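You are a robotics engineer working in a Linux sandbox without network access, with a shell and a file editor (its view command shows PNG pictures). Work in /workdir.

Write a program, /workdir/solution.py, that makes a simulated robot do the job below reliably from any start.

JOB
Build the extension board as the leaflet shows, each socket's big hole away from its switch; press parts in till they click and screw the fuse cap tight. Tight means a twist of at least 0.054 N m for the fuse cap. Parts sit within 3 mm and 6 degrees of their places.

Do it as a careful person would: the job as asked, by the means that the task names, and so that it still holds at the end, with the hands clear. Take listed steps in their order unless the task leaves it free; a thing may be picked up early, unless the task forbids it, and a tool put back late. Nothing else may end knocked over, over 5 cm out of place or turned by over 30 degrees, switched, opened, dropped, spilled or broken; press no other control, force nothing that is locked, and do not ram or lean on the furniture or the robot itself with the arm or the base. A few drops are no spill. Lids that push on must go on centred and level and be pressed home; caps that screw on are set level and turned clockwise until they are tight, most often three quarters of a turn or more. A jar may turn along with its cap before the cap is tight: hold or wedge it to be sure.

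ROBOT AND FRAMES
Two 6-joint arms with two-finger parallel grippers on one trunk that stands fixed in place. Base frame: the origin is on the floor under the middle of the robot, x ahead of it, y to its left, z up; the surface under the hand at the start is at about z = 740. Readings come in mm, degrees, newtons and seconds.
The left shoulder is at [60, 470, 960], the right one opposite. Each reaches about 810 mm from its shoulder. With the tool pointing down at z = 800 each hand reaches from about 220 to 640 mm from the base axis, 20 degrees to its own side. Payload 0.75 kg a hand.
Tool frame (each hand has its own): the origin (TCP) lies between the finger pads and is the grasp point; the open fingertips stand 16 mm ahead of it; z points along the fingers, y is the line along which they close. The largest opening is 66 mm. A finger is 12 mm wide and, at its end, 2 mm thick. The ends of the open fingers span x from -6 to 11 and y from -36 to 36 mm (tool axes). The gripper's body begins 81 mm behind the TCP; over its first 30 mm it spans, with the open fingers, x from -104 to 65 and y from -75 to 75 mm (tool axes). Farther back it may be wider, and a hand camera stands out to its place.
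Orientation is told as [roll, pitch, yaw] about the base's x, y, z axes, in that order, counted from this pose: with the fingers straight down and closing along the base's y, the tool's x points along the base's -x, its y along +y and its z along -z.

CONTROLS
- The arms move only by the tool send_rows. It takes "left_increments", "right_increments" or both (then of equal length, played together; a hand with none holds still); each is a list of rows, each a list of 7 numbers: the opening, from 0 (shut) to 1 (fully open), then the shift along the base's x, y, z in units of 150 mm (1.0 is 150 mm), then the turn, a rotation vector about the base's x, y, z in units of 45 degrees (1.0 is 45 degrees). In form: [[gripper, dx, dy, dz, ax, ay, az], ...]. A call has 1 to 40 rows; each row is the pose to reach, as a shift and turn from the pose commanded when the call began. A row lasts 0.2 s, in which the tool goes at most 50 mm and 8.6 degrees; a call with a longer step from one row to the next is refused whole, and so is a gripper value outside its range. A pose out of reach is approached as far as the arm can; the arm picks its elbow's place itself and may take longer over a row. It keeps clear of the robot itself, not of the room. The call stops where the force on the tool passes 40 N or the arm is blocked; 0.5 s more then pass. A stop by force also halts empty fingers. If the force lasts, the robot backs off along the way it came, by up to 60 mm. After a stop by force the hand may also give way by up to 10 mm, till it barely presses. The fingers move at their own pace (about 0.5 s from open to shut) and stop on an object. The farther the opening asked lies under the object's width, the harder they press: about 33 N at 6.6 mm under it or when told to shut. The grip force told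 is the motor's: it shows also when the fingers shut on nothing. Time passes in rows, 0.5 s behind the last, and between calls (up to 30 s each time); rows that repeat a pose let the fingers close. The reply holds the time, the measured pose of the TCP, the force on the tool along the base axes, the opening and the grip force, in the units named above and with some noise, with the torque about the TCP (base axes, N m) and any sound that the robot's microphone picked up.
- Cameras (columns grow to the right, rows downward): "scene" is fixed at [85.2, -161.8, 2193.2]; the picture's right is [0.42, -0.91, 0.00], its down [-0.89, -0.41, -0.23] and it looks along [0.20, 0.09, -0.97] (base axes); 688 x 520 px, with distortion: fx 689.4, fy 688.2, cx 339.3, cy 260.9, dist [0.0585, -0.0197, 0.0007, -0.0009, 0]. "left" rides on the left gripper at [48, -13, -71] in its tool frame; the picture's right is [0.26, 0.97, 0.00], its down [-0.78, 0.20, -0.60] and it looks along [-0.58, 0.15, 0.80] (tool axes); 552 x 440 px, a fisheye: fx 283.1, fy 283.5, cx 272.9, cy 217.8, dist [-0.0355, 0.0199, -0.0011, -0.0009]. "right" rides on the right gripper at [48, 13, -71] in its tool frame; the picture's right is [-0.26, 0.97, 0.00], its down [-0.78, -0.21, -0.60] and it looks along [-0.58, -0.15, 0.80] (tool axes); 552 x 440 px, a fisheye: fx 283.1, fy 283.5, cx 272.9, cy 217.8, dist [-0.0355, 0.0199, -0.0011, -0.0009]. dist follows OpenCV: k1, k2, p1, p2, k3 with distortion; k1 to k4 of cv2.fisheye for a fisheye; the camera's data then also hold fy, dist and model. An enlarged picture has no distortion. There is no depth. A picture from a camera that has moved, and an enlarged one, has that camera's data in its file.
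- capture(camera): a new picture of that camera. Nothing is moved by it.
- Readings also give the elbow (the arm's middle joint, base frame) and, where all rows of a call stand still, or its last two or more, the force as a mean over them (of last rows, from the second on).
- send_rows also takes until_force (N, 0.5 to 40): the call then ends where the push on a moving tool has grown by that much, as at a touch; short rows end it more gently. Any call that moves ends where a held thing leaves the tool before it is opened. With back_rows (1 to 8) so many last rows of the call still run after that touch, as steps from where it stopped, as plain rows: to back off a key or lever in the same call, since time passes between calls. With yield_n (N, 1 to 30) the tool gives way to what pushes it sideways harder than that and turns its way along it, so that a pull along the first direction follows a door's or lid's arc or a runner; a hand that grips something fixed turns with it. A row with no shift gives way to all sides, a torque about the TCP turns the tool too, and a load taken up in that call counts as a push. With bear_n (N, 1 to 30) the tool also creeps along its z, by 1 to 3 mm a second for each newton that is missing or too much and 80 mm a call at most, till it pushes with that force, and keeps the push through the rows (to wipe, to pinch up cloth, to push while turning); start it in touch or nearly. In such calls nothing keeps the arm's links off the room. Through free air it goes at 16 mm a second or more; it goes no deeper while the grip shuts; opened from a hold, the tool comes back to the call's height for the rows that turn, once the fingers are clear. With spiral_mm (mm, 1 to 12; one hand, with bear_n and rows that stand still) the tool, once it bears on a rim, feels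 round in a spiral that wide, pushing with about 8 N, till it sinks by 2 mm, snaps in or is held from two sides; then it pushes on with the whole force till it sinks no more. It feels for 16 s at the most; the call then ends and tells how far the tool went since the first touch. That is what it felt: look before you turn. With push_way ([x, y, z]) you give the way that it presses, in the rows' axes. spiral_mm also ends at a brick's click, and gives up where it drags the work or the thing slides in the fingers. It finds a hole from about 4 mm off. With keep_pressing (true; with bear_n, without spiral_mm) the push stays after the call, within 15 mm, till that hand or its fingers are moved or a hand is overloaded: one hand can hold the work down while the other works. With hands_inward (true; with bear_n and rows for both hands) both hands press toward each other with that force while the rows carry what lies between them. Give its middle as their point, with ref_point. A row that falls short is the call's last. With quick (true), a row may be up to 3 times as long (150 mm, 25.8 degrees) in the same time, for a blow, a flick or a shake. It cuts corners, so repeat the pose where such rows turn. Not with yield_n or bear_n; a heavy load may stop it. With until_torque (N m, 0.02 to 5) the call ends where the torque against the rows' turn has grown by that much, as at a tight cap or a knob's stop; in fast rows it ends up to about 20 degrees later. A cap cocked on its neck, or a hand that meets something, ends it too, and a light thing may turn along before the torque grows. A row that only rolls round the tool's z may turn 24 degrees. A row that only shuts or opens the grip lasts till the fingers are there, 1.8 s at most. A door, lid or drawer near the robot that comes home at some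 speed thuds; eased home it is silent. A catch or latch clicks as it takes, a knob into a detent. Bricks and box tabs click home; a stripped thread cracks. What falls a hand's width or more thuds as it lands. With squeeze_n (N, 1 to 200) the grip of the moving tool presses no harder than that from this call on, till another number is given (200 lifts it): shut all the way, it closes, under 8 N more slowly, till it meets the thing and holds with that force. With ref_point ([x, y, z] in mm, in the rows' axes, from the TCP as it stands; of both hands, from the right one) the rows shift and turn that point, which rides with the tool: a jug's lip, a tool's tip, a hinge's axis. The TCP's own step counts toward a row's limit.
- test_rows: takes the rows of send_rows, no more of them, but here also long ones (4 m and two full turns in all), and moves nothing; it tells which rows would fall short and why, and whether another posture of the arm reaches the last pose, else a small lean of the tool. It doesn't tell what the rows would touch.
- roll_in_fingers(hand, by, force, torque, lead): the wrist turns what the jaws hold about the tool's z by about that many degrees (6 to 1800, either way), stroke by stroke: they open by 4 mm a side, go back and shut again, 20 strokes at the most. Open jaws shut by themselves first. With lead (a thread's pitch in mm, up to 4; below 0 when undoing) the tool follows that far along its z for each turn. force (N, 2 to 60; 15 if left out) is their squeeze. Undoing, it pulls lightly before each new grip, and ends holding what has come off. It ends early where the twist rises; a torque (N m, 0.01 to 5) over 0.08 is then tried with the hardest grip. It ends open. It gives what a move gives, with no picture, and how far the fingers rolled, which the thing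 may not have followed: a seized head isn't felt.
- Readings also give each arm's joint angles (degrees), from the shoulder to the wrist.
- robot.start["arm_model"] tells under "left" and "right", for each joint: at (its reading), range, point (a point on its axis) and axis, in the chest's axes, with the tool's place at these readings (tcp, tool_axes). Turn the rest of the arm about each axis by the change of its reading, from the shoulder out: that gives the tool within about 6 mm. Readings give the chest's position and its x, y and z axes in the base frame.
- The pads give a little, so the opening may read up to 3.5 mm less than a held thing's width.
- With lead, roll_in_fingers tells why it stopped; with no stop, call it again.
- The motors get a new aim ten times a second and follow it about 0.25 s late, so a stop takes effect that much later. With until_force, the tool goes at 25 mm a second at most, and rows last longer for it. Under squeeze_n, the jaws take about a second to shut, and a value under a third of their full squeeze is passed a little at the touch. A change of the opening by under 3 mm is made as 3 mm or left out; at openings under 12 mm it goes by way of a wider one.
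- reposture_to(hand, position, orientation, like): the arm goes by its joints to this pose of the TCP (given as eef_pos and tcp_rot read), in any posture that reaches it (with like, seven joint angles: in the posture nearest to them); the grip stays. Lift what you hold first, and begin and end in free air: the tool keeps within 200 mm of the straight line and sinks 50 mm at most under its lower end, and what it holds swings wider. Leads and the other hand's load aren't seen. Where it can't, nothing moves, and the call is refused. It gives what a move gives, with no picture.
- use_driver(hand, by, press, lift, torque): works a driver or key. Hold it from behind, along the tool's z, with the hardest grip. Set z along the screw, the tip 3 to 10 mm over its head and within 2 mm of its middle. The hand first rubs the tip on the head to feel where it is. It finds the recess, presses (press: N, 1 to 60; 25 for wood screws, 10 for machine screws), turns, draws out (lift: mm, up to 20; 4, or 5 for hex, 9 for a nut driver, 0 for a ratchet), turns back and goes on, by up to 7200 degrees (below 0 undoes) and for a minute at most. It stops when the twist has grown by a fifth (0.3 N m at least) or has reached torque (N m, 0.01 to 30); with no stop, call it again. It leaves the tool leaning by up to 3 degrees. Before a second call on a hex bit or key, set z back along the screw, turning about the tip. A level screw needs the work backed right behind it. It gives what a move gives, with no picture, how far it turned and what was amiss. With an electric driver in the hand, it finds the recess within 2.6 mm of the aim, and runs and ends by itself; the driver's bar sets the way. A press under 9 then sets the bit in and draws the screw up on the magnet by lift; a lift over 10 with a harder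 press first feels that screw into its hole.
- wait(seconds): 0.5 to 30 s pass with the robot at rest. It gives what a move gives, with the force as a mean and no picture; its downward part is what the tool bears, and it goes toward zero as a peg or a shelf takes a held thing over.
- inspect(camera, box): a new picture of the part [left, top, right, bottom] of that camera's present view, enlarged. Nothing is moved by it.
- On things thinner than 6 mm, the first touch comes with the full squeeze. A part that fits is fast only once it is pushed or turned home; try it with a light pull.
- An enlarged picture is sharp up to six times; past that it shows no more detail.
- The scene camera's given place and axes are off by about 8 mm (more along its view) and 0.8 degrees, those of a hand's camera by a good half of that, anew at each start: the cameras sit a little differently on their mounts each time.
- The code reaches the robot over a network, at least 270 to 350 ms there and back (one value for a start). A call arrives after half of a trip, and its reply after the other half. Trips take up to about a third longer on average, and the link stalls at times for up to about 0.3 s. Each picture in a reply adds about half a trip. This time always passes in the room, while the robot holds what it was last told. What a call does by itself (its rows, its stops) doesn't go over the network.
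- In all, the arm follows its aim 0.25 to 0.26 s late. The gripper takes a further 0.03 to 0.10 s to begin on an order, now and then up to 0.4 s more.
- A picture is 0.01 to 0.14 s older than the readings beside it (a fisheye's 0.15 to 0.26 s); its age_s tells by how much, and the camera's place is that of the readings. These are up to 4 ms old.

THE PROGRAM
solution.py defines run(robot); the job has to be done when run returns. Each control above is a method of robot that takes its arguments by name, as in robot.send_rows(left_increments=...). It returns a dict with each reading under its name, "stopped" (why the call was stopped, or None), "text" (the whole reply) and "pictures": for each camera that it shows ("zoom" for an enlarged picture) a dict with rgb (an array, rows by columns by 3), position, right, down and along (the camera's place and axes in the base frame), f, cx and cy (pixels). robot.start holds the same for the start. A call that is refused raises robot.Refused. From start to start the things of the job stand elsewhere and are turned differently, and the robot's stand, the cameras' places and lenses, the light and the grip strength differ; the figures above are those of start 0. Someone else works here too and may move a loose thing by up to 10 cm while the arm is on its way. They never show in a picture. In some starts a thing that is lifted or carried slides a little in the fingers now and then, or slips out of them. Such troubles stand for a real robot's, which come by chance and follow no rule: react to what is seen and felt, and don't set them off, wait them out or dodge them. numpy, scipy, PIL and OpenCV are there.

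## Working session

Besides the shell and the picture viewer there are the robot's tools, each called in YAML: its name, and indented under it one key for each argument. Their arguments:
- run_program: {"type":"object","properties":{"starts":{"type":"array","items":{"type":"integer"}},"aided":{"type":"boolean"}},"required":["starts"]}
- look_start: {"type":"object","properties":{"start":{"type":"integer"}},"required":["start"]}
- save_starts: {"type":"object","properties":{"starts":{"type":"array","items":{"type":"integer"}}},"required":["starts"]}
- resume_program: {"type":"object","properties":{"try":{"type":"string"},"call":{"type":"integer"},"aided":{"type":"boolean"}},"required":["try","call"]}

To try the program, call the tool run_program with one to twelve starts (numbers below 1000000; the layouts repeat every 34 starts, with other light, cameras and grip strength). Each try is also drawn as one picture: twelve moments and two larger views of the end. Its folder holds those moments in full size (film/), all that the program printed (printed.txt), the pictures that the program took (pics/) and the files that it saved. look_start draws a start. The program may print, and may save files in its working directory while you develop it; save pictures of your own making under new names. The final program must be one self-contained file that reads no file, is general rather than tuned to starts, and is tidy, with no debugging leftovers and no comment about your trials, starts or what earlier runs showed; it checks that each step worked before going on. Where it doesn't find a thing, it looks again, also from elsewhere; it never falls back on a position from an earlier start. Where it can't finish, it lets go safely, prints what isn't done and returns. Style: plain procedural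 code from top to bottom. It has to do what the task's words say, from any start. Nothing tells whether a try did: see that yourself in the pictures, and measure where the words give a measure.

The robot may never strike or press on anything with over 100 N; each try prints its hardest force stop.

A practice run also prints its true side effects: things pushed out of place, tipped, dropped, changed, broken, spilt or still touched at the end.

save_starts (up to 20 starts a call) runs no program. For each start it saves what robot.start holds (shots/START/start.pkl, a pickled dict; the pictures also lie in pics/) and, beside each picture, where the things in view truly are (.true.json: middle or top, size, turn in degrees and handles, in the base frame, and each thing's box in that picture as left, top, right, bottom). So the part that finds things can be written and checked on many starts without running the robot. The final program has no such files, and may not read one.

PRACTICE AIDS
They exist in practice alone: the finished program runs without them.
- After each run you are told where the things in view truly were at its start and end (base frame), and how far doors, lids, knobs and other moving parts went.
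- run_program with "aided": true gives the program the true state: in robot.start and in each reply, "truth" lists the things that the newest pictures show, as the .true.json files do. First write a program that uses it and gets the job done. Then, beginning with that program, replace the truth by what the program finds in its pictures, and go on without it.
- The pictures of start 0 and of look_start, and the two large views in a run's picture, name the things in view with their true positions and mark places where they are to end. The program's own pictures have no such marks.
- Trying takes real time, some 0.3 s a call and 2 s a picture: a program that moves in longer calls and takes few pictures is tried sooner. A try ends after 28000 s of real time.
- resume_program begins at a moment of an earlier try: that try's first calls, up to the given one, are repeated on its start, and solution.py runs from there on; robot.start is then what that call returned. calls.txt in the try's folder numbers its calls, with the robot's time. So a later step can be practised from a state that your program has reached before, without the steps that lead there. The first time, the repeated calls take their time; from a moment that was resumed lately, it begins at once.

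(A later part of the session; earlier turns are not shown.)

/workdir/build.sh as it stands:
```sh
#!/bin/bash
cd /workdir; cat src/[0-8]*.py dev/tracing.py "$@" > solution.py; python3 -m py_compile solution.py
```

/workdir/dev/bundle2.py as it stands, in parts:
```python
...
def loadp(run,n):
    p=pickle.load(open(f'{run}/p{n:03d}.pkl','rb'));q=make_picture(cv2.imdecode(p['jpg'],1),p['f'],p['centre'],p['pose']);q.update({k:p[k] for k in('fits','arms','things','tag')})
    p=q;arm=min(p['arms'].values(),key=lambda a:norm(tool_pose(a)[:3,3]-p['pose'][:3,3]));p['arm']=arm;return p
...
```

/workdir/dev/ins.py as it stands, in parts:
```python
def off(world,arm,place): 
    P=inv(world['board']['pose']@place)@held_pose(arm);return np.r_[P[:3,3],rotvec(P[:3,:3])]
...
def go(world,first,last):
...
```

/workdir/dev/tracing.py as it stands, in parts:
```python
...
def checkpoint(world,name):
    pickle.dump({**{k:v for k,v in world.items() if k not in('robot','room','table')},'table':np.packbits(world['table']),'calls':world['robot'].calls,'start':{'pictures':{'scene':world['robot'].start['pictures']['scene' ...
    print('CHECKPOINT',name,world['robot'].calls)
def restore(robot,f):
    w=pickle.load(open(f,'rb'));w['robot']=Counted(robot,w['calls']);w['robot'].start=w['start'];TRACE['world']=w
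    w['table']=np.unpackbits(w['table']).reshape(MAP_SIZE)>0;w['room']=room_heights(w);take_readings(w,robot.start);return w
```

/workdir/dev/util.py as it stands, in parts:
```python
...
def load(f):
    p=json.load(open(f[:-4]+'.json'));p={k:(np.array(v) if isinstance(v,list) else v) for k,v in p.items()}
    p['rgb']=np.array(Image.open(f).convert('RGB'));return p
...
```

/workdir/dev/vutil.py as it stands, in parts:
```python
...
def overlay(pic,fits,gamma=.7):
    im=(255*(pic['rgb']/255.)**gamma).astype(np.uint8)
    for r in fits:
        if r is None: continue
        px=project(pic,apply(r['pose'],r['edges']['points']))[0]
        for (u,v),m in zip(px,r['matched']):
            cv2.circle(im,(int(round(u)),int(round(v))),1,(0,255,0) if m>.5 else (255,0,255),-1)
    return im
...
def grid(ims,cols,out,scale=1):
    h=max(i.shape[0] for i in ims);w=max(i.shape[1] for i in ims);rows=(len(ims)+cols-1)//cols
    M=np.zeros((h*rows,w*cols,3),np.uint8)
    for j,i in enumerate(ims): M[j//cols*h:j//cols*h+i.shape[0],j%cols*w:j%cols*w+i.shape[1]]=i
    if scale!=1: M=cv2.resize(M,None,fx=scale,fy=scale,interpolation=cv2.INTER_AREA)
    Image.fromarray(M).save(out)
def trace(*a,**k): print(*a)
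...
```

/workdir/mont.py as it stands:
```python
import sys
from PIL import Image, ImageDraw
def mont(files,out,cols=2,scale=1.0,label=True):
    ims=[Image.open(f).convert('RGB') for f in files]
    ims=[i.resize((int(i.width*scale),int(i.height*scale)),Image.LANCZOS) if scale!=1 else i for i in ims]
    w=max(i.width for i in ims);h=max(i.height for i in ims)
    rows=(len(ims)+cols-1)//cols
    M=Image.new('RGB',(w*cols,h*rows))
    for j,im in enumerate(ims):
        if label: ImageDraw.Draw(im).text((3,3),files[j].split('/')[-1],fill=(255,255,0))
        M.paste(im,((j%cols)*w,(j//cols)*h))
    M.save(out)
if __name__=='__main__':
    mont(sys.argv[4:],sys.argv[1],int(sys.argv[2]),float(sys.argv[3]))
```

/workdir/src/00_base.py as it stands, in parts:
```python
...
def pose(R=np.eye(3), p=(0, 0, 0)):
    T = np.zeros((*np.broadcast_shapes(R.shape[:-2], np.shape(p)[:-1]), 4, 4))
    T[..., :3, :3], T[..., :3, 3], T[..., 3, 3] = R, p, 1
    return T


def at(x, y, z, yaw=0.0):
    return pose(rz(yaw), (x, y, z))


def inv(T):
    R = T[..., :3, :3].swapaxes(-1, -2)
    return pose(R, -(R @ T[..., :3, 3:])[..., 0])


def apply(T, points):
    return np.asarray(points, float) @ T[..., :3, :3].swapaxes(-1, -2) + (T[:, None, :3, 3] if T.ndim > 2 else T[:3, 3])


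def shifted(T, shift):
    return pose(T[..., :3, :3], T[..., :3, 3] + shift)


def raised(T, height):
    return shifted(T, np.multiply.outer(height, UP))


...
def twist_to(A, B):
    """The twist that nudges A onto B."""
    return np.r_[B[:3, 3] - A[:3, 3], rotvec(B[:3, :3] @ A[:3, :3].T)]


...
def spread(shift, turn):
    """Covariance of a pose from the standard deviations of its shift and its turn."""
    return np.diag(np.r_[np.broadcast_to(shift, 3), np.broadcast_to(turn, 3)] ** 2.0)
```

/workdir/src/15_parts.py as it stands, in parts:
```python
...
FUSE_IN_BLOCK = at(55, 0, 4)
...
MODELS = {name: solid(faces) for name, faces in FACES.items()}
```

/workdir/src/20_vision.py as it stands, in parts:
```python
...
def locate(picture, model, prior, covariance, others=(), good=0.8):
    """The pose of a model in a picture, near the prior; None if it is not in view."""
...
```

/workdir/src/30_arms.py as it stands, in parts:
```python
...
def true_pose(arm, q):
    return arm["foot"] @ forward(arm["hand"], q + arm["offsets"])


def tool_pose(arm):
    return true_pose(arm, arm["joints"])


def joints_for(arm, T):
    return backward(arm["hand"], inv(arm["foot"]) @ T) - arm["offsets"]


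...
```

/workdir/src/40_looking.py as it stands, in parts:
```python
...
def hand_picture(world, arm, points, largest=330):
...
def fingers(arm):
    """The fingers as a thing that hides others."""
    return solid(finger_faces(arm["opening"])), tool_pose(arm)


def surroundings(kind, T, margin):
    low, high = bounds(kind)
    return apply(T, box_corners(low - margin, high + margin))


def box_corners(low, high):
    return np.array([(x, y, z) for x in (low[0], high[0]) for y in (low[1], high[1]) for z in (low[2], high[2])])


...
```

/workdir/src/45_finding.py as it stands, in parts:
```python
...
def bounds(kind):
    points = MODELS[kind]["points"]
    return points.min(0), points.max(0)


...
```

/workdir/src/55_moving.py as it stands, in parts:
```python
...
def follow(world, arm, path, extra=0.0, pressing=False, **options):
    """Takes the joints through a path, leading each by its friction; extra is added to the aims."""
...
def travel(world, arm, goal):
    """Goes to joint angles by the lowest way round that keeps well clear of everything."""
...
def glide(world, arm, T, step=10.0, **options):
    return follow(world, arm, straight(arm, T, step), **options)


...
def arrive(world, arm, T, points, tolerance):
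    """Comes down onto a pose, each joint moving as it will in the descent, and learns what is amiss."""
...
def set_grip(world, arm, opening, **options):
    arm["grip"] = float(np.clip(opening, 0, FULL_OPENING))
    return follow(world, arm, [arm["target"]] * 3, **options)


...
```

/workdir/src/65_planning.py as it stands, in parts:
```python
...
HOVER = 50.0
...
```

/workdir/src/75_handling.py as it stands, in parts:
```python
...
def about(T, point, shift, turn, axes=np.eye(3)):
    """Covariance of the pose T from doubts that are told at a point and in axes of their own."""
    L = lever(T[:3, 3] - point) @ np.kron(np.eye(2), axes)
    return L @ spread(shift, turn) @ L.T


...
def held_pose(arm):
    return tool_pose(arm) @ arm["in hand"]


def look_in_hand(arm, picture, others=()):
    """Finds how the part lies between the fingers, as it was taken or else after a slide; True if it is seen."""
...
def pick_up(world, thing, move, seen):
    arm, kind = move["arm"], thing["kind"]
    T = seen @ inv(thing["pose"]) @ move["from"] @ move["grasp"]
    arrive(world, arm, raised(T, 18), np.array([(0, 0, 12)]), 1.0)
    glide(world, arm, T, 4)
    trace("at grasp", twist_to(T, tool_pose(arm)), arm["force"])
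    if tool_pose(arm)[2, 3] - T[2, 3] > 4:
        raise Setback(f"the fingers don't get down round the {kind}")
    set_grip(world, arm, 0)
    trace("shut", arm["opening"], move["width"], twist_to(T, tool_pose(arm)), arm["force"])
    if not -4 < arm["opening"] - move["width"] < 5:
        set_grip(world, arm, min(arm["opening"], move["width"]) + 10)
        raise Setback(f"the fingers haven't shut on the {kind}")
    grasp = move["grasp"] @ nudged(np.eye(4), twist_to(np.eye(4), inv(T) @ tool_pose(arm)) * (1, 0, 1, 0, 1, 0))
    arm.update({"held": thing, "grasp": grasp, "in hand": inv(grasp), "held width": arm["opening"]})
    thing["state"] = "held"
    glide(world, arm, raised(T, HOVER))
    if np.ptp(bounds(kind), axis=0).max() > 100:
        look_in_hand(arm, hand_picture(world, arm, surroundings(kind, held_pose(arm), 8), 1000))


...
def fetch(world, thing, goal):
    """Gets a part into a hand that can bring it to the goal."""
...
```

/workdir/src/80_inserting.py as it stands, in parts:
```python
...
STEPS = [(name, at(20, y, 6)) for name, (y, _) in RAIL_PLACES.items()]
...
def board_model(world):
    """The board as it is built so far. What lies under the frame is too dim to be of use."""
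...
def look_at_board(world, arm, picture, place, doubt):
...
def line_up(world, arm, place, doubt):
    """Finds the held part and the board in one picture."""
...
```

```bash
cd /workdir && cat > dev/e30.py <<'E'
def snap(world,arm,name):
    r=world['robot'].capture(camera=arm['hand'])
    print('   TRUTH',name,[{k:v for k,v in t.items() if k not in('box','size','name')} for t in r.get('truth',[]) if 'cap' in t['name']])
def run(robot):
    world=restore(robot,'/workdir/runs/035_start0/ck_done15.pkl')
    block=[t for t in world['things'] if t['kind']=='block'][0]
    block['pose']=block['pose']@at(0,0,0,180)
    world['things'].append({"kind":"fuse","in block":True,"pose":block['pose']@FUSE_IN_BLOCK,"state":"loose"})
    world['repeat']=1
    go(world,17,18)
    cap=[t for t in world['things'] if t['kind']=='cap'][0];place=STEPS[18][1]
    move=fetch(world,cap,world['board']['pose']@raised(place,4));arm=move['arm']
    place=raised(inv(world['board']['pose'])@move['to'],-4)
    travel(world,arm,joints_for(arm,raised(move['to']@move['grasp'],HOVER)))
    line_up(world,arm,place,4)
    tool=lambda h: world['board']['pose']@raised(place,h)@inv(arm['in hand'])
    glide(world,arm,tool(24));line_up(world,arm,place,2)
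    arrive(world,arm,tool(12),np.array([arm['in hand'][:3,3]]),.8);trace('above',off(world,arm,place),arm['force'],arm['joints'])
    checkpoint(world,'cap')
    glide(world,arm,tool(5),2);trace('down',off(world,arm,place),arm['force']);snap(world,arm,'down')
    def roll(a,n,**k):
        q=arm['target'].copy();q[5]=a;r=follow(world,arm,list(np.linspace(arm['target'],q,n+1)[1:])+[q.copy()]*2,**k)
        trace('roll',round(a),arm['aim']-arm['joints'],r[arm['hand']+'_moment'][2],apply(inv(world['board']['pose']@place),tool_pose(arm)[:3,3]),arm['force'],round(arm['opening'],1))
    for stroke in range(4):
        set_grip(world,arm,0,squeeze_n=10)
        while arm['target'][5]<110: roll(arm['target'][5]+(30 if stroke==0 else 60),8);snap(world,arm,'')
        set_grip(world,arm,34)
        roll(-110,30)
        thing,arm['held']=arm['held'],None
        P=world['board']['pose']@place
        look_at_board(world,arm,hand_picture(world,arm,box_corners(P[:3,3]-60,P[:3,3]+(60,60,20))),place,3)
        T=pose(true_pose(arm,arm['target'])[:3,:3],apply(world['board']['pose']@place,(0,0,27)))
        arrive(world,arm,T,np.array([(0,0,9)]),.8);trace('regrasp',twist_to(T,tool_pose(arm)),arm['bias'])
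        arm['held']=thing
    arm['held']=None
    glide(world,arm,raised(tool_pose(arm),50));snap(world,arm,'end')
E
./build.sh dev/ins.py dev/e30.py
```

```text
(no output)
```

resume_program:
  try: "035_start0"
  call: 846
  aided: true

```text
start 0: the program ran to its end; ended at 1925 s after 113 calls; force stops 0; side effects: none; picture: runs/042_start0/film.png
truly, at the start (base frame, mm): board shell middle [438.0, 24.0, 757.0], turned -91.0 degrees; earth rail middle [377.0, 322.0, 748.0], turned -67.0 degrees; neutral rail middle [305.0, 364.0, 748.0], turned 87.0 degrees; live rail middle [247.0, 272.0, 748.0], turned 89.0 degrees; surge guard middle [242.0, -253.0, 748.0], turned 26.0 degrees; grid frame middle [564.0, 444.0, 746.0], turned -69.0 degrees; socket module middle [594.0, 174.0, 754.0], turned 115.0 degrees; switch module middle [458.0, -195.0, 751.0], turned 3.0 degrees; socket module middle [311.0, 103.0, 754.0], turned -75.0 degrees; switch module middle [285.0, -402.0, 751.0], turned 12.0 degrees; socket module middle [333.0, 35.0, 754.0], turned 176.0 degrees; switch module middle [342.0, -306.0, 751.0], turned 134.0 degrees; socket module middle [325.0, -158.0, 754.0], turned 103.0 degrees; switch module middle [387.0, -382.0, 751.0], turned -23.0 degrees; charging module middle [303.0, -91.0, 751.0], turned -168.0 degrees; pilot lamp middle [556.0, 267.0, 747.0], turned 33.0 degrees
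truly, at the end (base frame, mm): board shell middle [406.0, 48.0, 757.0], turned -83.0 degrees; neutral rail middle [408.0, 29.0, 754.0], turned -83.0 degrees; live rail middle [381.0, 25.0, 754.0], turned -83.0 degrees; grid frame middle [406.0, 48.0, 775.0], turned -83.0 degrees; socket module middle [423.0, 107.0, 778.0], turned -83.0 degrees; switch module middle [458.0, -195.0, 751.0], turned 3.0 degrees; socket module middle [429.0, 55.0, 778.0], turned -83.0 degrees; switch module middle [285.0, -402.0, 751.0], turned 12.0 degrees; socket module middle [442.0, -48.0, 779.0], turned -84.0 degrees; switch module middle [370.0, 100.0, 778.0], turned -82.0 degrees; socket module middle [436.0, 3.0, 778.0], turned -83.0 degrees; switch module middle [387.0, -382.0, 751.0], turned -23.0 degrees; charging module middle [417.0, 156.0, 778.0], turned 96.0 degrees; pilot lamp middle [366.0, 130.0, 779.0], turned 6.0 degrees; fuse holder middle [363.0, 157.0, 782.0], turned 45.0 degrees; cover plate middle [639.0, -248.0, 745.0], turned 176.0 degrees
 0.33 -0.03 -0.21 -0.06 -0.05] 
[915] roll -50 [-0.13 -0.   -0.07 -0.14 -0.24  0.05] -0.01 [ 0.38 -0.18 26.74] [ 1.  -0.2  0.6] 20.9 
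[916] ROBOT capture taken
   TRUTH  []
[917] roll 10 [-0.12 -0.03 -0.14  0.   -0.1   0.23] 0.05 [ 0.65 -0.56 26.31] [ 0.3 -0.2  1.4] 20.5 
[918] ROBOT capture taken
   TRUTH  []
[919] roll 70 [-0.18 -0.08 -0.16  0.09 -0.13  0.07] 0.02 [ 0.22 -0.63 25.81] [1.1 0.3 0.9] 20.1 
[920] ROBOT capture taken
   TRUTH  []
[921] roll 130 [-0.13 -0.11 -0.18  0.18 -0.22 -0.14] 0.04 [ 0.21 -1.43 25.51] [ 0.6 -0.7  0.6] 20.1 
[922] ROBOT capture taken
   TRUTH  []
[924] roll -110 [-0.08 -0.22 -0.14 -0.2  -0.52 -0.28] 0.04 [-1.07 -1.66 24.73] [-1.7  1.5  0.2] 34.2 
[926] board 0.79 [-2.65  0.36  0.03 -0.12 -0.    0.6 ] #18
[927] regrasp [ 0.25  0.3   0.34 -0.09  0.1   0.17] [ 0.05  0.33 -0.03 -0.21 -0.06 -0.05] 
[929] roll -50 [-0.16 -0.04 -0.09  0.03 -0.25  0.28] 0.04 [ 0.33 -0.54 26.39] [ 0.8 -0.5  2.6] 21.3 
[930] ROBOT capture taken
   TRUTH  []
[931] roll 10 [-0.01  0.02 -0.26  0.01  0.02  0.19] -0.02 [ 0.86 -1.41 26.07] [ 0.8 -0.9  0.3] 21.3 
[932] ROBOT capture taken
   TRUTH  []
[933] roll 70 [-0.02 -0.05 -0.18  0.14 -0.2  -0.05] 0.05 [ 0.76 -1.9  25.87] [-0.5 -0.3  0.9] 21.3 
[934] ROBOT capture taken
   TRUTH  []
[935] roll 130 [ 0.08 -0.12 -0.13 -0.2  -0.37  0.27] 0.03 [ 0.32 -2.04 25.56] [ 1.8 -0.7  3.1] 21.3 
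[936] ROBOT capture taken
   TRUTH  []
[938] roll -110 [ 0.   -0.18 -0.22  0.03 -0.33 -0.46] -0.01 [-0.16 -2.44 24.74] [ 1.2 -1.3  0.5] 34.2 
[940] board 0.79 [-2.68  0.49 -0.08  0.   -0.2   0.56] #19
[941] regrasp [ 0.49  0.3   1.04 -0.04 -0.01 -0.02] [ 0.05  0.33 -0.03 -0.21 -0.06 -0.05] 
[943] roll -50 [-0.17  0.04 -0.05 -0.06 -0.29  0.43] 0.06 [ 0.37 -0.12 27.09] [0.8 0.4 1. ] 21.3 
[944] ROBOT capture taken
   TRUTH  []
[945] roll 10 [-0.1   0.   -0.13 -0.25 -0.06  0.48] 0.02 [ 0.52 -0.03 26.51] [ 1.8 -1.7  2.9] 21.3 
[946] ROBOT capture taken
   TRUTH  []
[947] roll 70 [-0.16 -0.04 -0.16 -0.06 -0.07  0.25] 0.05 [ 0.27 -0.24 26.09] [ 0.7 -1.4  1.7] 21.3 
[948] ROBOT capture taken
   TRUTH  []
[949] roll 130 [-0.1  -0.03 -0.25 -0.12  0.02  0.31] 0.06 [ 0.23 -0.63 25.8 ] [ 1.4 -2.   1. ] 21.3 
[950] ROBOT capture taken
   TRUTH  []
[952] roll -110 [-0.05 -0.17 -0.18 -0.16 -0.53 -0.18] 0.01 [-1.06 -1.97 24.99] [-1.6  2.4  0.7] 34.2 
[954] board 0.8 [-1.76  0.49 -0.26  0.02 -0.08  0.41] #20
[957] regrasp [-0.47  0.41 -0.32 -0.16  0.06  0.07] [-0.    0.25  0.32 -0.31 -0.59  0.03] 
[959] ROBOT capture taken
   TRUTH end []
```

```bash
cd /workdir/runs/042_start0 && grep -A24 'CHECKPOINT cap' printed.txt | cut -c1-170
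```

```text
CHECKPOINT cap 899
[900] down [0.25 1.15 7.07 0.03 0.06 0.14] [ 0.7 -1.2  6.5] 
[901] ROBOT capture taken
   TRUTH down []
[903] roll 68 [-0.17  0.02 -0.05 -0.08 -0.26 -0.05] -0.04 [ 1.87 -1.66 29.43] [-0.9  1.   1.8] 20.1 
[904] ROBOT capture taken
   TRUTH  []
[905] roll 98 [-0.22 -0.08 -0.16  0.13 -0.42 -0.26] -0.02 [ 0.79 -2.77 28.24] [-0.4 -0.2  7.2] 20.1 
[906] ROBOT capture taken
   TRUTH  []
[907] roll 128 [-0.15 -0.09 -0.19 -0.13 -0.61  0.12] 0.04 [ 0.02 -3.2  28.02] [-2.6  3.1  6.7] 20.1 
[908] ROBOT capture taken
   TRUTH  []
[910] roll -110 [-0.07 -0.17 -0.28 -0.27 -0.35 -0.17] 0.0 [ 0.24 -3.31 27.04] [-1.2  0.5  1.3] 33.8 
[912] board 0.77 [-1.82  0.91  0.64 -0.08 -0.13  0.37] #17
[913] regrasp [ 0.5  -0.17  1.25 -0.06  0.13  0.03] [ 0.05  0.33 -0.03 -0.21 -0.06 -0.05] 
[915] roll -50 [-0.13 -0.   -0.07 -0.14 -0.24  0.05] -0.01 [ 0.38 -0.18 26.74] [ 1.  -0.2  0.6] 20.9 
[916] ROBOT capture taken
   TRUTH  []
[917] roll 10 [-0.12 -0.03 -0.14  0.   -0.1   0.23] 0.05 [ 0.65 -0.56 26.31] [ 0.3 -0.2  1.4] 20.5 
[918] ROBOT capture taken
   TRUTH  []
[919] roll 70 [-0.18 -0.08 -0.16  0.09 -0.13  0.07] 0.02 [ 0.22 -0.63 25.81] [1.1 0.3 0.9] 20.1 
[920] ROBOT capture taken
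   TRUTH  []
```

```bash
cd /workdir/runs/042_start0 && ls pics | tail -8; cat $(ls pics/*.json | tail -1) | head -c 1500; echo; ls film; cd ..; grep -l -i '"name"' */pics/*.json 2>/dev/null | head -3; python3 - <<'E'
import json,glob,collections
for f in sorted(glob.glob('/workdir/shots/[0-3]/pics/*.true.json')):
    print(f[-30:],[t['name'][:8] for t in json.load(open(f))['things']])
E
```

```text
990_zoom.json
990_zoom.png
994_left.json
994_left.png
996_left.json
996_left.png
998_left.json
998_left.png
{"position": [366.2, 209.5, 883.7], "right": [0.9957, -0.0932, 0.0001], "down": [-0.0687, -0.7333, 0.6764], "along": [-0.0629, -0.6735, -0.7365], "f": 283.1, "cx": 272.9, "cy": 217.8, "fy": 283.5, "dist": [-0.0355, 0.0199, -0.0011, -0.0009], "model": "fisheye", "age_s": 0.207}
00_1690s.png
01_1690s.png
02_1782s.png
03_1782s.png
04_1782s.png
05_1782s.png
06_1876s.png
07_1876s.png
08_1876s.png
09_1876s.png
10_1925s.png
11_1925s.png
hots/0/pics/000_left.true.json ['board sh', 'earth ra', 'neutral ', 'live rai', 'surge gu', 'grid fra', 'socket m', 'switch m', 'socket m', 'switch m', 'socket m', 'switch m', 'socket m', 'switch m', 'charging', 'pilot la']
ots/0/pics/000_right.true.json ['board sh', 'earth ra', 'neutral ', 'live rai', 'surge gu', 'grid fra', 'socket m', 'switch m', 'socket m', 'switch m', 'socket m', 'switch m', 'socket m', 'switch m', 'charging', 'pilot la']
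ots/0/pics/000_scene.true.json ['board sh', 'earth ra', 'neutral ', 'live rai', 'surge gu', 'grid fra', 'socket m', 'switch m', 'socket m', 'switch m', 'socket m', 'switch m', 'socket m', 'switch m', 'charging', 'pilot la']
hots/1/pics/000_left.true.json ['board sh', 'earth ra', 'neutral ', 'live rai', 'cartridg', 'surge gu', 'grid fra', 'socket m', 'switch m', 'socket m', 'switch m', 'socket m', 'switch m', 'socket m', 'switch m', 'charging']
ots/1/pics/000_right.true.json ['board sh', 'earth ra', 'neutral ', 'live rai', 'cartridg', 'surge gu', 'grid fra', 'socket m', 'switch m', 'socket m', 'switch m', 'socket m', 'switch m', 'socket m', 'switch m', 'charging']
ots/1/pics/000_scene.true.json ['board sh', 'earth ra', 'neutral ', 'live rai', 'cartridg', 'surge gu', 'grid fra', 'socket m', 'switch m', 'socket m', 'switch m', 'socket m', 'switch m', 'socket m', 'switch m', 'charging']
hots/2/pics/000_left.true.json ['board sh', 'earth ra', 'neutral ', 'live rai', 'surge gu', 'grid fra', 'socket m', 'switch m', 'socket m', 'switch m', 'socket m', 'switch m', 'socket m', 'switch m', 'charging', 'pilot la']
ots/2/pics/000_right.true.json ['board sh', 'earth ra', 'neutral ', 'live rai', 'surge gu', 'grid fra', 'socket m', 'switch m', 'socket m', 'switch m', 'socket m', 'switch m', 'socket m', 'switch m', 'charging', 'pilot la']
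ots/2/pics/000_scene.true.json ['board sh', 'earth ra', 'neutral ', 'live rai', 'surge gu', 'grid fra', 'socket m', 'switch m', 'socket m', 'switch m', 'socket m', 'switch m', 'socket m', 'switch m', 'charging', 'pilot la']
hots/3/pics/000_left.true.json ['board sh', 'earth ra', 'neutral ', 'live rai', 'surge gu', 'grid fra', 'socket m', 'switch m', 'socket m', 'switch m', 'socket m', 'switch m', 'socket m', 'switch m', 'charging', 'pilot la']
ots/3/pics/000_right.true.json ['board sh', 'earth ra', 'neutral ', 'live rai', 'surge gu', 'grid fra', 'socket m', 'switch m', 'socket m', 'switch m', 'socket m', 'switch m', 'socket m', 'switch m', 'charging', 'pilot la']
ots/3/pics/000_scene.true.json ['board sh', 'earth ra', 'neutral ', 'live rai', 'surge gu', 'grid fra', 'socket m', 'switch m', 'socket m', 'switch m', 'socket m', 'switch m', 'socket m', 'switch m', 'charging', 'pilot la']
```

```bash
cd /workdir && cat > dev/e31.py <<'E'
def run(robot):
    def show(tag,r): print(tag,list(r['pictures']),[t['name'][:7] for t in r.get('truth',[])], [k for k in r if not k.startswith(('left','right'))])
    show('start',robot.start)
    for c in ('left','right','scene'): show(c,robot.capture(camera=c))
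    show('zoom',robot.inspect(camera='scene',box=[480,270,530,310]))
    show('zoom',robot.inspect(camera='left',box=[250,200,300,250]))
    show('wait',robot.wait(seconds=0.5))
    print(robot.start.get('truth'))
E
./build.sh dev/ins.py dev/e31.py
```

```text
(no output)
```

resume_program:
  try: "035_start0"
  call: 846
  aided: true

```text
start 0: the program ran to its end; ended at 1694 s after 6 calls; force stops 0; side effects: none; picture: runs/043_start0/film.png
truly, at the start (base frame, mm): board shell middle [438.0, 24.0, 757.0], turned -91.0 degrees; earth rail middle [377.0, 322.0, 748.0], turned -67.0 degrees; neutral rail middle [305.0, 364.0, 748.0], turned 87.0 degrees; live rail middle [247.0, 272.0, 748.0], turned 89.0 degrees; surge guard middle [242.0, -253.0, 748.0], turned 26.0 degrees; grid frame middle [564.0, 444.0, 746.0], turned -69.0 degrees; socket module middle [594.0, 174.0, 754.0], turned 115.0 degrees; switch module middle [458.0, -195.0, 751.0], turned 3.0 degrees; socket module middle [311.0, 103.0, 754.0], turned -75.0 degrees; switch module middle [285.0, -402.0, 751.0], turned 12.0 degrees; socket module middle [333.0, 35.0, 754.0], turned 176.0 degrees; switch module middle [342.0, -306.0, 751.0], turned 134.0 degrees; socket module middle [325.0, -158.0, 754.0], turned 103.0 degrees; switch module middle [387.0, -382.0, 751.0], turned -23.0 degrees; charging module middle [303.0, -91.0, 751.0], turned -168.0 degrees; pilot lamp middle [556.0, 267.0, 747.0], turned 33.0 degrees
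truly, at the end (base frame, mm): board shell middle [411.0, 45.0, 757.0], turned -85.0 degrees; neutral rail middle [413.0, 25.0, 754.0], turned -85.0 degrees; live rail middle [386.0, 23.0, 754.0], turned -85.0 degrees; cartridge fuse middle [596.0, -76.0, 760.0], turned -77.0 degrees; grid frame middle [411.0, 45.0, 775.0], turned -85.0 degrees; socket module middle [430.0, 103.0, 778.0], turned -85.0 degrees; switch module middle [458.0, -195.0, 751.0], turned 3.0 degrees; socket module middle [434.0, 51.0, 778.0], turned -85.0 degrees; switch module middle [285.0, -402.0, 751.0], turned 12.0 degrees; socket module middle [443.0, -52.0, 779.0], turned -85.0 degrees; switch module middle [376.0, 99.0, 778.0], turned -84.0 degrees; socket module middle [439.0, 0.0, 778.0], turned -84.0 degrees; switch module middle [387.0, -382.0, 751.0], turned -23.0 degrees; charging module middle [426.0, 153.0, 778.0], turned 94.0 degrees; pilot lamp middle [374.0, 128.0, 779.0], turned 4.0 degrees; fuse holder middle [371.0, 155.0, 782.0], turned 43.0 degrees
id fr', 'socket ', 'switch ', 'socket ', 'switch ', 'socket ', 'switch ', 'socket ', 'switch ', 'chargin', 'pilot l', 'fuse ho'] ['stopped', 'text', 'time_s', 'chest position', 'chest axes', 'stops so far', 'truth', 'pictures']
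[{'name': 'board shell', 'centre': [411.0, 45.0, 757.0], 'size': [268.0, 112.0, 34.0], 'yaw': -85.0, 'tilt': 0, 'foot_top_z': [740.0, 774.0]}, {'name': 'neutral rail', 'centre': [413.0, 25.0, 754.0], 'size': [200.0, 12.0, 16.0], 'yaw': -85.0, 'tilt': 0, 'foot_top_z': [746.0, 762.0]}, {'name': 'live rail', 'centre': [386.0, 23.0, 754.0], 'size': [200.0, 12.0, 16.0], 'yaw': -85.0, 'tilt': 0, 'foot_top_z': [746.0, 762.0]}, {'name': 'cartridge fuse', 'centre': [596.0, -76.0, 760.0], 'size': [6.0, 6.0, 32.0], 'yaw': -77.0, 'tilt': 0, 'foot_top_z': [744.0, 776.0]}, {'name': 'grid frame', 'centre': [411.0, 45.0, 775.0], 'size': [268.0, 112.0, 11.0], 'yaw': -85.0, 'tilt': 0, 'foot_top_z': [769.0, 780.0]}, {'name': 'socket module', 'centre': [430.0, 103.0, 778.0], 'size': [44.0, 45.0, 28.0], 'yaw': -85.0, 'tilt': 0, 'foot_top_z': [764.0, 792.0]}, {'name': 'switch module', 'centre': [458.0, -195.0, 751.0], 'size': [22.0, 30.0, 28.0], 'yaw': 3.0, 'tilt': 82, 'foot_top_z': [738.0, 763.0]}, {'name': 'socket module', 'centre': [434.0, 51.0, 778.0], 'size': [44.0, 45.0, 28.0], 'yaw': -85.0, 'tilt': 0, 'foot_top_z': [764.0, 792.0]}, {'name': 'switch module', 'centre': [285.0, -402.0, 751.0], 'size': [22.0, 30.0, 28.0], 'yaw': 12.0, 'tilt': 82, 'foot_top_z': [738.0, 763.0]}, {'name': 'socket module', 'centre': [443.0, -52.0, 779.0], 'size': [44.0, 45.0, 28.0], 'yaw': -85.0, 'tilt': 0, 'foot_top_z': [765.0, 793.0]}, {'name': 'switch module', 'centre': [376.0, 99.0, 778.0], 'size': [22.0, 30.0, 28.0], 'yaw': -84.0, 'tilt': 0, 'foot_top_z': [764.0, 792.0]}, {'name': 'socket module', 'centre': [439.0, 0.0, 778.0], 'size': [44.0, 45.0, 28.0], 'yaw': -84.0, 'tilt': 0, 'foot_top_z': [764.0, 792.0]}, {'name': 'switch module', 'centre': [387.0, -382.0, 751.0], 'size': [22.0, 30.0, 28.0], 'yaw': -23.0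, 'tilt': 82, 'foot_top_z': [738.0, 763.0]}, {'name': 'charging module', 'centre': [426.0, 153.0, 778.0], 'size': [22.0, 45.0, 28.0], 'yaw': 94.0, 'tilt': 0, 'foot_top_z': [764.0, 792.0]}, {'name': 'pilot lamp', 'centre': [374.0, 128.0, 779.0], 'size': [14.0, 14.0, 30.0], 'yaw': 4.0, 'tilt': 0, 'foot_top_z': [764.0, 794.0]}, {'name': 'fuse holder', 'centre': [371.0, 155.0, 782.0], 'size': [20.0, 20.0, 36.0], 'yaw': 43.0, 'tilt': 0, 'foot_top_z': [764.0, 800.0]}]
```

```bash
cd /workdir && cut -c1-260 runs/043_start0/printed.txt | head -7
```

```text
start ['zoom'] ['board s', 'neutral', 'live ra', 'cartrid', 'grid fr', 'socket ', 'switch ', 'socket ', 'switch ', 'socket ', 'switch ', 'socket ', 'switch ', 'chargin', 'pilot l', 'fuse ho'] ['stopped', 'text', 'time_s', 'chest position', 'chest axes', 'stops
left ['left'] ['board s', 'neutral', 'live ra', 'cartrid', 'grid fr', 'socket ', 'switch ', 'socket ', 'switch ', 'socket ', 'switch ', 'socket ', 'switch ', 'chargin', 'pilot l', 'fuse ho'] ['stopped', 'text', 'taken', 'truth', 'pictures']
right ['right'] ['board s', 'neutral', 'live ra', 'cartrid', 'grid fr', 'socket ', 'switch ', 'socket ', 'switch ', 'socket ', 'switch ', 'socket ', 'switch ', 'chargin', 'pilot l', 'fuse ho'] ['stopped', 'text', 'taken', 'truth', 'pictures']
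scene ['scene'] ['board s', 'neutral', 'live ra', 'cartrid', 'grid fr', 'socket ', 'switch ', 'socket ', 'switch ', 'socket ', 'switch ', 'socket ', 'switch ', 'chargin', 'pilot l', 'fuse ho'] ['stopped', 'text', 'taken', 'truth', 'pictures']
zoom ['zoom'] ['board s', 'neutral', 'live ra', 'cartrid', 'grid fr', 'socket ', 'switch ', 'socket ', 'switch ', 'socket ', 'switch ', 'socket ', 'switch ', 'chargin', 'pilot l', 'fuse ho'] ['stopped', 'text', '12.89 times; it has an f, cx and cy of its own',
zoom ['zoom'] ['board s', 'neutral', 'live ra', 'cartrid', 'grid fr', 'socket ', 'switch ', 'socket ', 'switch ', 'socket ', 'switch ', 'socket ', 'switch ', 'chargin', 'pilot l', 'fuse ho'] ['stopped', 'text', '7.27 times; it has an f, cx and cy of its own', 
wait [] ['board s', 'neutral', 'live ra', 'cartrid', 'grid fr', 'socket ', 'switch ', 'socket ', 'switch ', 'socket ', 'switch ', 'socket ', 'switch ', 'chargin', 'pilot l', 'fuse ho'] ['stopped', 'text', 'time_s', 'chest position', 'chest axes', 'stops so far
```

```bash
cd /workdir && cat > dev/t17.py <<'E'
exec(open('dev/bundle2.py').read())
ims=[]
for run,n in (('039',29),('039',32),('041',18),('041',21),('041',24),('041',26),('042',17),('042',18),('042',19),('042',20)):
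    p=loadp('runs/%s_start0'%run,n);a=p['arm'];w={'things':p['things'],'board':p['things'][0]}
    B=w['board']['pose'];P=B@at(-113,-30,55);M=board_model(w)
    f=locate(p,M,B,about(B,P[:3,3],(3,3,.5),(.2,.2,1)),[fingers(a),(MODELS['cap'],P)]);B=f['pose'];P=B@at(-113,-30,55)
    g=locate(p,MODELS['cap'],P,spread((.2,.2,3),.3),[fingers(a),(M,B)])
    print(run,n,round(f['score'],2),round(g['score'],2),(inv(B)@g['pose'])[:3,3]-(-113,-30,52))
    if n in(32,26,20): ims.append(overlay(p,[g],.5))
grid(ims,3,'v/m.png',.6)
E
python3 dev/t17.py
```

```text
039 29 0.65 0.73 [ 0.07 -0.03  3.66]
039 32 0.82 0.69 [ 0.06 -0.02  3.43]
041 18 0.83 0.66 [-0.12 -0.22  5.74]
041 21 0.82 0.73 [-0.06  0.02  3.77]
041 24 0.84 0.63 [-0.07 -0.11  2.58]
041 26 0.88 0.63 [-0.02  0.02  2.63]
042 17 0.87 0.82 [-0.02  0.09  5.  ]
042 18 0.88 0.78 [0.   0.06 3.28]
042 19 0.87 0.82 [0.04 0.1  2.17]
042 20 0.87 0.82 [-0.03  0.04  0.78]
```

```bash
cd /workdir && python3 - <<'E'
s=open('dev/e30.py').read()
a=s.index('def snap');b=s.index('def run')
s=s[b:]
s=s.replace(";snap(world,arm,'down')","").replace(";snap(world,arm,'end')","")
s=s.replace("for stroke in range(4):","for stroke in range(5):")
s=s.replace("while arm['target'][5]<110: roll(arm['target'][5]+(30 if stroke==0 else 60),8);snap(world,arm,'')","""while arm['target'][5]<139: roll(min(140,arm['target'][5]+(300 if stroke<3 else 20)),8 if stroke<3 else 4)""")
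s=s.replace("roll(-110,30)","roll(-140,30)")
s=s.replace("""        look_at_board(world,arm,hand_picture(world,arm,box_corners(P[:3,3]-60,P[:3,3]+(60,60,20))),place,3)
""","""        pic=hand_picture(world,arm,box_corners(P[:3,3]-60,P[:3,3]+(60,60,20)));look_at_board(world,arm,pic,place,3)
        P=world['board']['pose']@place;g=locate(pic,MODELS['cap'],raised(P,3),spread((.2,.2,3),.3),[fingers(arm),(board_model(world),world['board']['pose'])]);trace('cap',g['score'],(inv(P)@g['pose'])[:3,3])
""")
s=s.replace("(0,0,27)","(0,0,25)")
open('dev/e30.py','w').write(s)
E
./build.sh dev/ins.py dev/e30.py
```

```text
(no output)
```

resume_program:
  try: "035_start0"
  call: 846

```text
start 0: the program crashed; ended at 1843 s after 68 calls; force stops 1, the hardest at 106 N; side effects: none; picture: runs/044_start0/film.png
truly, at the start (base frame, mm): board shell middle [438.0, 24.0, 757.0], turned -91.0 degrees; earth rail middle [377.0, 322.0, 748.0], turned -67.0 degrees; neutral rail middle [305.0, 364.0, 748.0], turned 87.0 degrees; live rail middle [247.0, 272.0, 748.0], turned 89.0 degrees; surge guard middle [242.0, -253.0, 748.0], turned 26.0 degrees; grid frame middle [564.0, 444.0, 746.0], turned -69.0 degrees; socket module middle [594.0, 174.0, 754.0], turned 115.0 degrees; switch module middle [458.0, -195.0, 751.0], turned 3.0 degrees; socket module middle [311.0, 103.0, 754.0], turned -75.0 degrees; switch module middle [285.0, -402.0, 751.0], turned 12.0 degrees; socket module middle [333.0, 35.0, 754.0], turned 176.0 degrees; switch module middle [342.0, -306.0, 751.0], turned 134.0 degrees; socket module middle [325.0, -158.0, 754.0], turned 103.0 degrees; switch module middle [387.0, -382.0, 751.0], turned -23.0 degrees; charging module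 middle [303.0, -91.0, 751.0], turned -168.0 degrees; pilot lamp middle [556.0, 267.0, 747.0], turned 33.0 degrees
truly, at the end (base frame, mm): board shell middle [407.0, 44.0, 757.0], turned -87.0 degrees; neutral rail middle [406.0, 23.0, 755.0], turned -87.0 degrees; live rail middle [382.0, 22.0, 754.0], turned -87.0 degrees; grid frame middle [407.0, 44.0, 775.0], turned -87.0 degrees; socket module middle [428.0, 101.0, 778.0], turned -87.0 degrees; switch module middle [458.0, -195.0, 751.0], turned 3.0 degrees; socket module middle [431.0, 49.0, 778.0], turned -87.0 degrees; switch module middle [285.0, -402.0, 751.0], turned 12.0 degrees; socket module middle [437.0, -55.0, 779.0], turned -87.0 degrees; switch module middle [375.0, 98.0, 778.0], turned -86.0 degrees; socket module middle [434.0, -3.0, 778.0], turned -86.0 degrees; switch module middle [387.0, -382.0, 751.0], turned -23.0 degrees; charging module middle [426.0, 151.0, 778.0], turned 92.0 degrees; pilot lamp middle [373.0, 128.0, 779.0], turned 2.0 degrees; fuse holder middle [372.0, 155.0, 782.0], turned 41.0 degrees; cover plate middle [639.0, -248.0, 745.0], turned 176.0 degrees
  0.11  0.06  0.14] [0.4 0.  2.1] 
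[878] shut 20.9 22.3 [ 0.04 -0.42  0.39  0.11 -0.04  0.15] [ 1.  -0.2  4.4] 
[881] in hand cap [(0.81), (0.77)] [-0.73  0.31 -0.57 -0.45 -0.09 -0.06] #11
[883] put down [-0.91  0.54 -0.07  0.14 -0.1   0.19] [ 0.5 -0.4  7.6] 
[885] plan cap left True 0.0 22.3 [373.01 139.5  793.21] tilts [0, 0] 
[888] look cap [(0.8)] [ 0.89  1.09 -0.48  0.13  0.21 -0.36] #12
[892] at grasp [ 0.32  0.13 -0.52  0.15 -0.04 -0.07] [-0.3  1.3  1.2] 
[893] shut 20.1 22.3 [ 0.55 -0.6  -0.57 -0.12 -0.12 -0.09] [ 1.2 -2.1  7.4] 
[896] in hand cap [(0.44), (0.39)] [ 1.19  1.59 -0.42  0.31 -0.91  0.1 ] #13
[896] board 0.77 [ 1.71  0.84  2.29  0.04 -0.01  0.18] #14
[898] in hand cap [(0.59), (0.51)] [2.44 1.25 0.62 0.96 2.41 0.06] #15
[898] board 0.77 [-0.12 -0.37  0.22  0.06  0.11 -0.26] #16
[903] above [-0.67 -1.26 11.2  -0.05  0.31 -0.1 ] [0.4 0.5 3.2] [-44.04  25.83 100.56  -6.14  49.34  38.66] 
CHECKPOINT cap 903
[904] down [ 1.95 -0.89  7.75  0.04 -0.31 -0.16] [-0.2  0.3 10. ] 
[906] roll 140 [ 0.18  0.3  -0.27 -0.06 -0.98  0.28] 0.07 [ 0.61 -5.5  28.8 ] [-4.9  4.7 10.7] 20.1 
[909] roll -140 [-0.02 -0.14 -0.28  0.08 -0.52 -0.86] -0.03 [ 0.17 -4.28 25.49] [-2.6  3.   1.1] 33.8 
[913] board 0.78 [-0.11  0.69  0.63  0.04 -0.02  0.08] #17
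[913] cap 0.16815951538085938 [0.01 0.28 6.13] 
[914] ROBOT send_rows stopped in row 4 (left hand): the force on the tool passed its limit at 106 N (the readings are from after the stop); the commanded pose is now the measured one
Traceback (most recent call last):
  File "solution.py", line 1925, in run
    arrive(world,arm,T,np.array([(0,0,9)]),.8);trace('regrasp',twist_to(T,tool_pose(arm)),arm['bias'])
    ~~~~~~^^^^^^^^^^^^^^^^^^^^^^^^^^^^^^^^^^^^
  File "solution.py", line 1194, in arrive
    follow(world, arm, q + rise * np.array([1, 1, 1, 0.75, 0.5, 0.3, 0.15, 0.05, 0])[:, None])
    ~~~~~~^^^^^^^^^^^^^^^^^^^^^^^^^^^^^^^^^^^^^^^^^^^^^^^^^^^^^^^^^^^^^^^^^^^^^^^^^^^^^^^^^^^^
  File "solution.py", line 1130, in follow
    raise Setback(f"the {arm['hand']} arm was stopped: {reply['stopped']}")
<run_path>.Setback: the left arm was stopped: stopped in row 4 (left hand): the force on the tool passed its limit at 106 N (the readings are from after the stop); the commanded pose is now the measured one
```

```bash
cd /workdir/runs/044_start0 && grep -A36 'CHECKPOINT cap' printed.txt | cut -c1-130
```

```text
CHECKPOINT cap 903
[904] down [ 1.95 -0.89  7.75  0.04 -0.31 -0.16] [-0.2  0.3 10. ] 
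[906] roll 140 [ 0.18  0.3  -0.27 -0.06 -0.98  0.28] 0.07 [ 0.61 -5.5  28.8 ] [-4.9  4.7 10.7] 20.1 
[909] roll -140 [-0.02 -0.14 -0.28  0.08 -0.52 -0.86] -0.03 [ 0.17 -4.28 25.49] [-2.6  3.   1.1] 33.8 
[913] board 0.78 [-0.11  0.69  0.63  0.04 -0.02  0.08] #17
[913] cap 0.16815951538085938 [0.01 0.28 6.13] 
[914] ROBOT send_rows stopped in row 4 (left hand): the force on the tool passed its limit at 106 N (the readings are from after t
Traceback (most recent call last):
  File "solution.py", line 1925, in run
    arrive(world,arm,T,np.array([(0,0,9)]),.8);trace('regrasp',twist_to(T,tool_pose(arm)),arm['bias'])
    ~~~~~~^^^^^^^^^^^^^^^^^^^^^^^^^^^^^^^^^^^^
  File "solution.py", line 1194, in arrive
    follow(world, arm, q + rise * np.array([1, 1, 1, 0.75, 0.5, 0.3, 0.15, 0.05, 0])[:, None])
    ~~~~~~^^^^^^^^^^^^^^^^^^^^^^^^^^^^^^^^^^^^^^^^^^^^^^^^^^^^^^^^^^^^^^^^^^^^^^^^^^^^^^^^^^^^
  File "solution.py", line 1130, in follow
    raise Setback(f"the {arm['hand']} arm was stopped: {reply['stopped']}")
<run_path>.Setback: the left arm was stopped: stopped in row 4 (left hand): the force on the tool passed its limit at 106 N (the r
```

```bash
cd /workdir/runs/044_start0 && tail -14 calls.txt | cut -c1-200; ls film; python3 /workdir/mont.py /workdir/v/m.png 3 0.5 o016.jpg o017.jpg $(ls film/*.png | tail -1)
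```

```text
901 1809.4 s send_rows
902 1812.2 s send_rows
903 1814.8 s send_rows
904 1816.8 s send_rows
905 1818.2 s send_rows
906 1822.5 s send_rows
907 1824.1 s send_rows
908 1832.9 s send_rows
909 1838.1 s send_rows
910 1838.4 s inspect
911 1838.8 s inspect
912 1839.2 s inspect
913 1839.7 s inspect
914 1842.5 s send_rows
00_1690s.png
01_1690s.png
02_1690s.png
03_1781s.png
04_1781s.png
05_1781s.png
06_1781s.png
07_1781s.png
08_1781s.png
09_1843s.png
10_1843s.png
11_1843s.png
```

View /workdir/v/m.png

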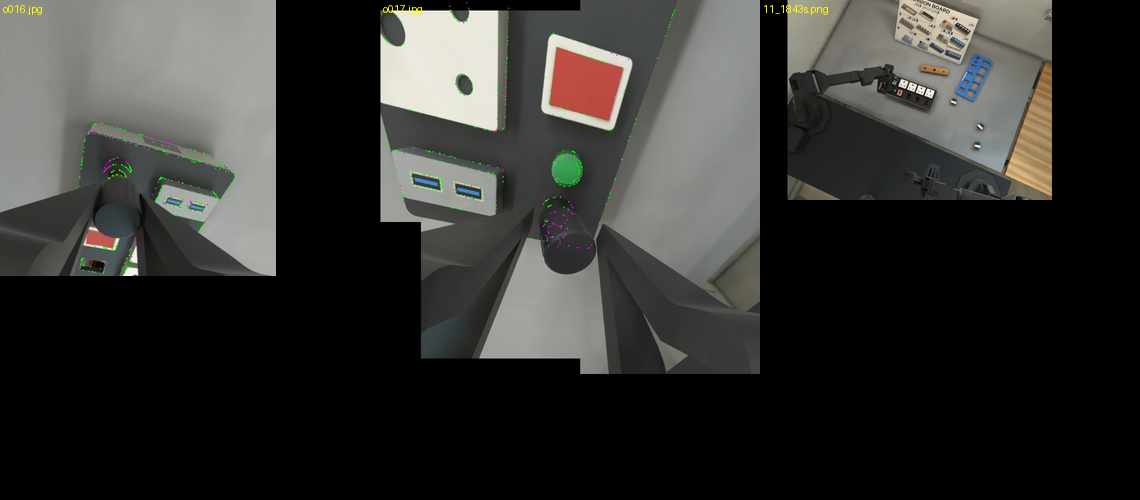

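```bash
cd /workdir && python3 - <<'E'
p='src/75_handling.py';s=open(p).read()
s=s.replace('''    if np.ptp(bounds(kind), axis=0).max() > 100:
        look_in_hand(arm, hand_picture(world, arm, surroundings(kind, held_pose(arm), 8), 1000))
''','''    look_in_hand(arm, hand_picture(world, arm, surroundings(kind, held_pose(arm), 8), 1000))
''')
open(p,'w').write(s)
s=open('dev/e30.py').read()
a=s.index("    line_up(world,arm,place,4)")
s=s[:a]+'''    keep=arm['in hand']
    def board(d):
        P=world['board']['pose']@place
        look_at_board(world,arm,hand_picture(world,arm,box_corners(P[:3,3]-60,P[:3,3]+(60,60,20))),place,d)
    board(4)
    tool=lambda h,x=0,y=0: shifted(world['board']['pose']@raised(place,h),(x,y,0))@inv(arm['in hand'])
    glide(world,arm,tool(24));board(2)
    arrive(world,arm,tool(11),np.array([arm['in hand'][:3,3]]),.8)
    rng=np.random.default_rng(0)
    for k in range(36):
        if k%12==11: board(1)
        x,y=rng.normal(size=2)*1.1
        path=joints_for(arm,np.array([tool(h,x,y) for h in (14,14,14,12,10,8.5,7,6,5,4.5,4.5)]))
        follow(world,arm,path)
        d=held_pose(arm)[:3,3]-(world['board']['pose']@place)[:3,3]
        print('peck %5.1f %5.1f -> %5.1f %5.1f z %5.1f f %.0f'%(x,y,*d,arm['force'][2]))
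'''
open('dev/e32.py','w').write(s)
E
./build.sh dev/ins.py dev/e32.py
```

```text
(no output)
```

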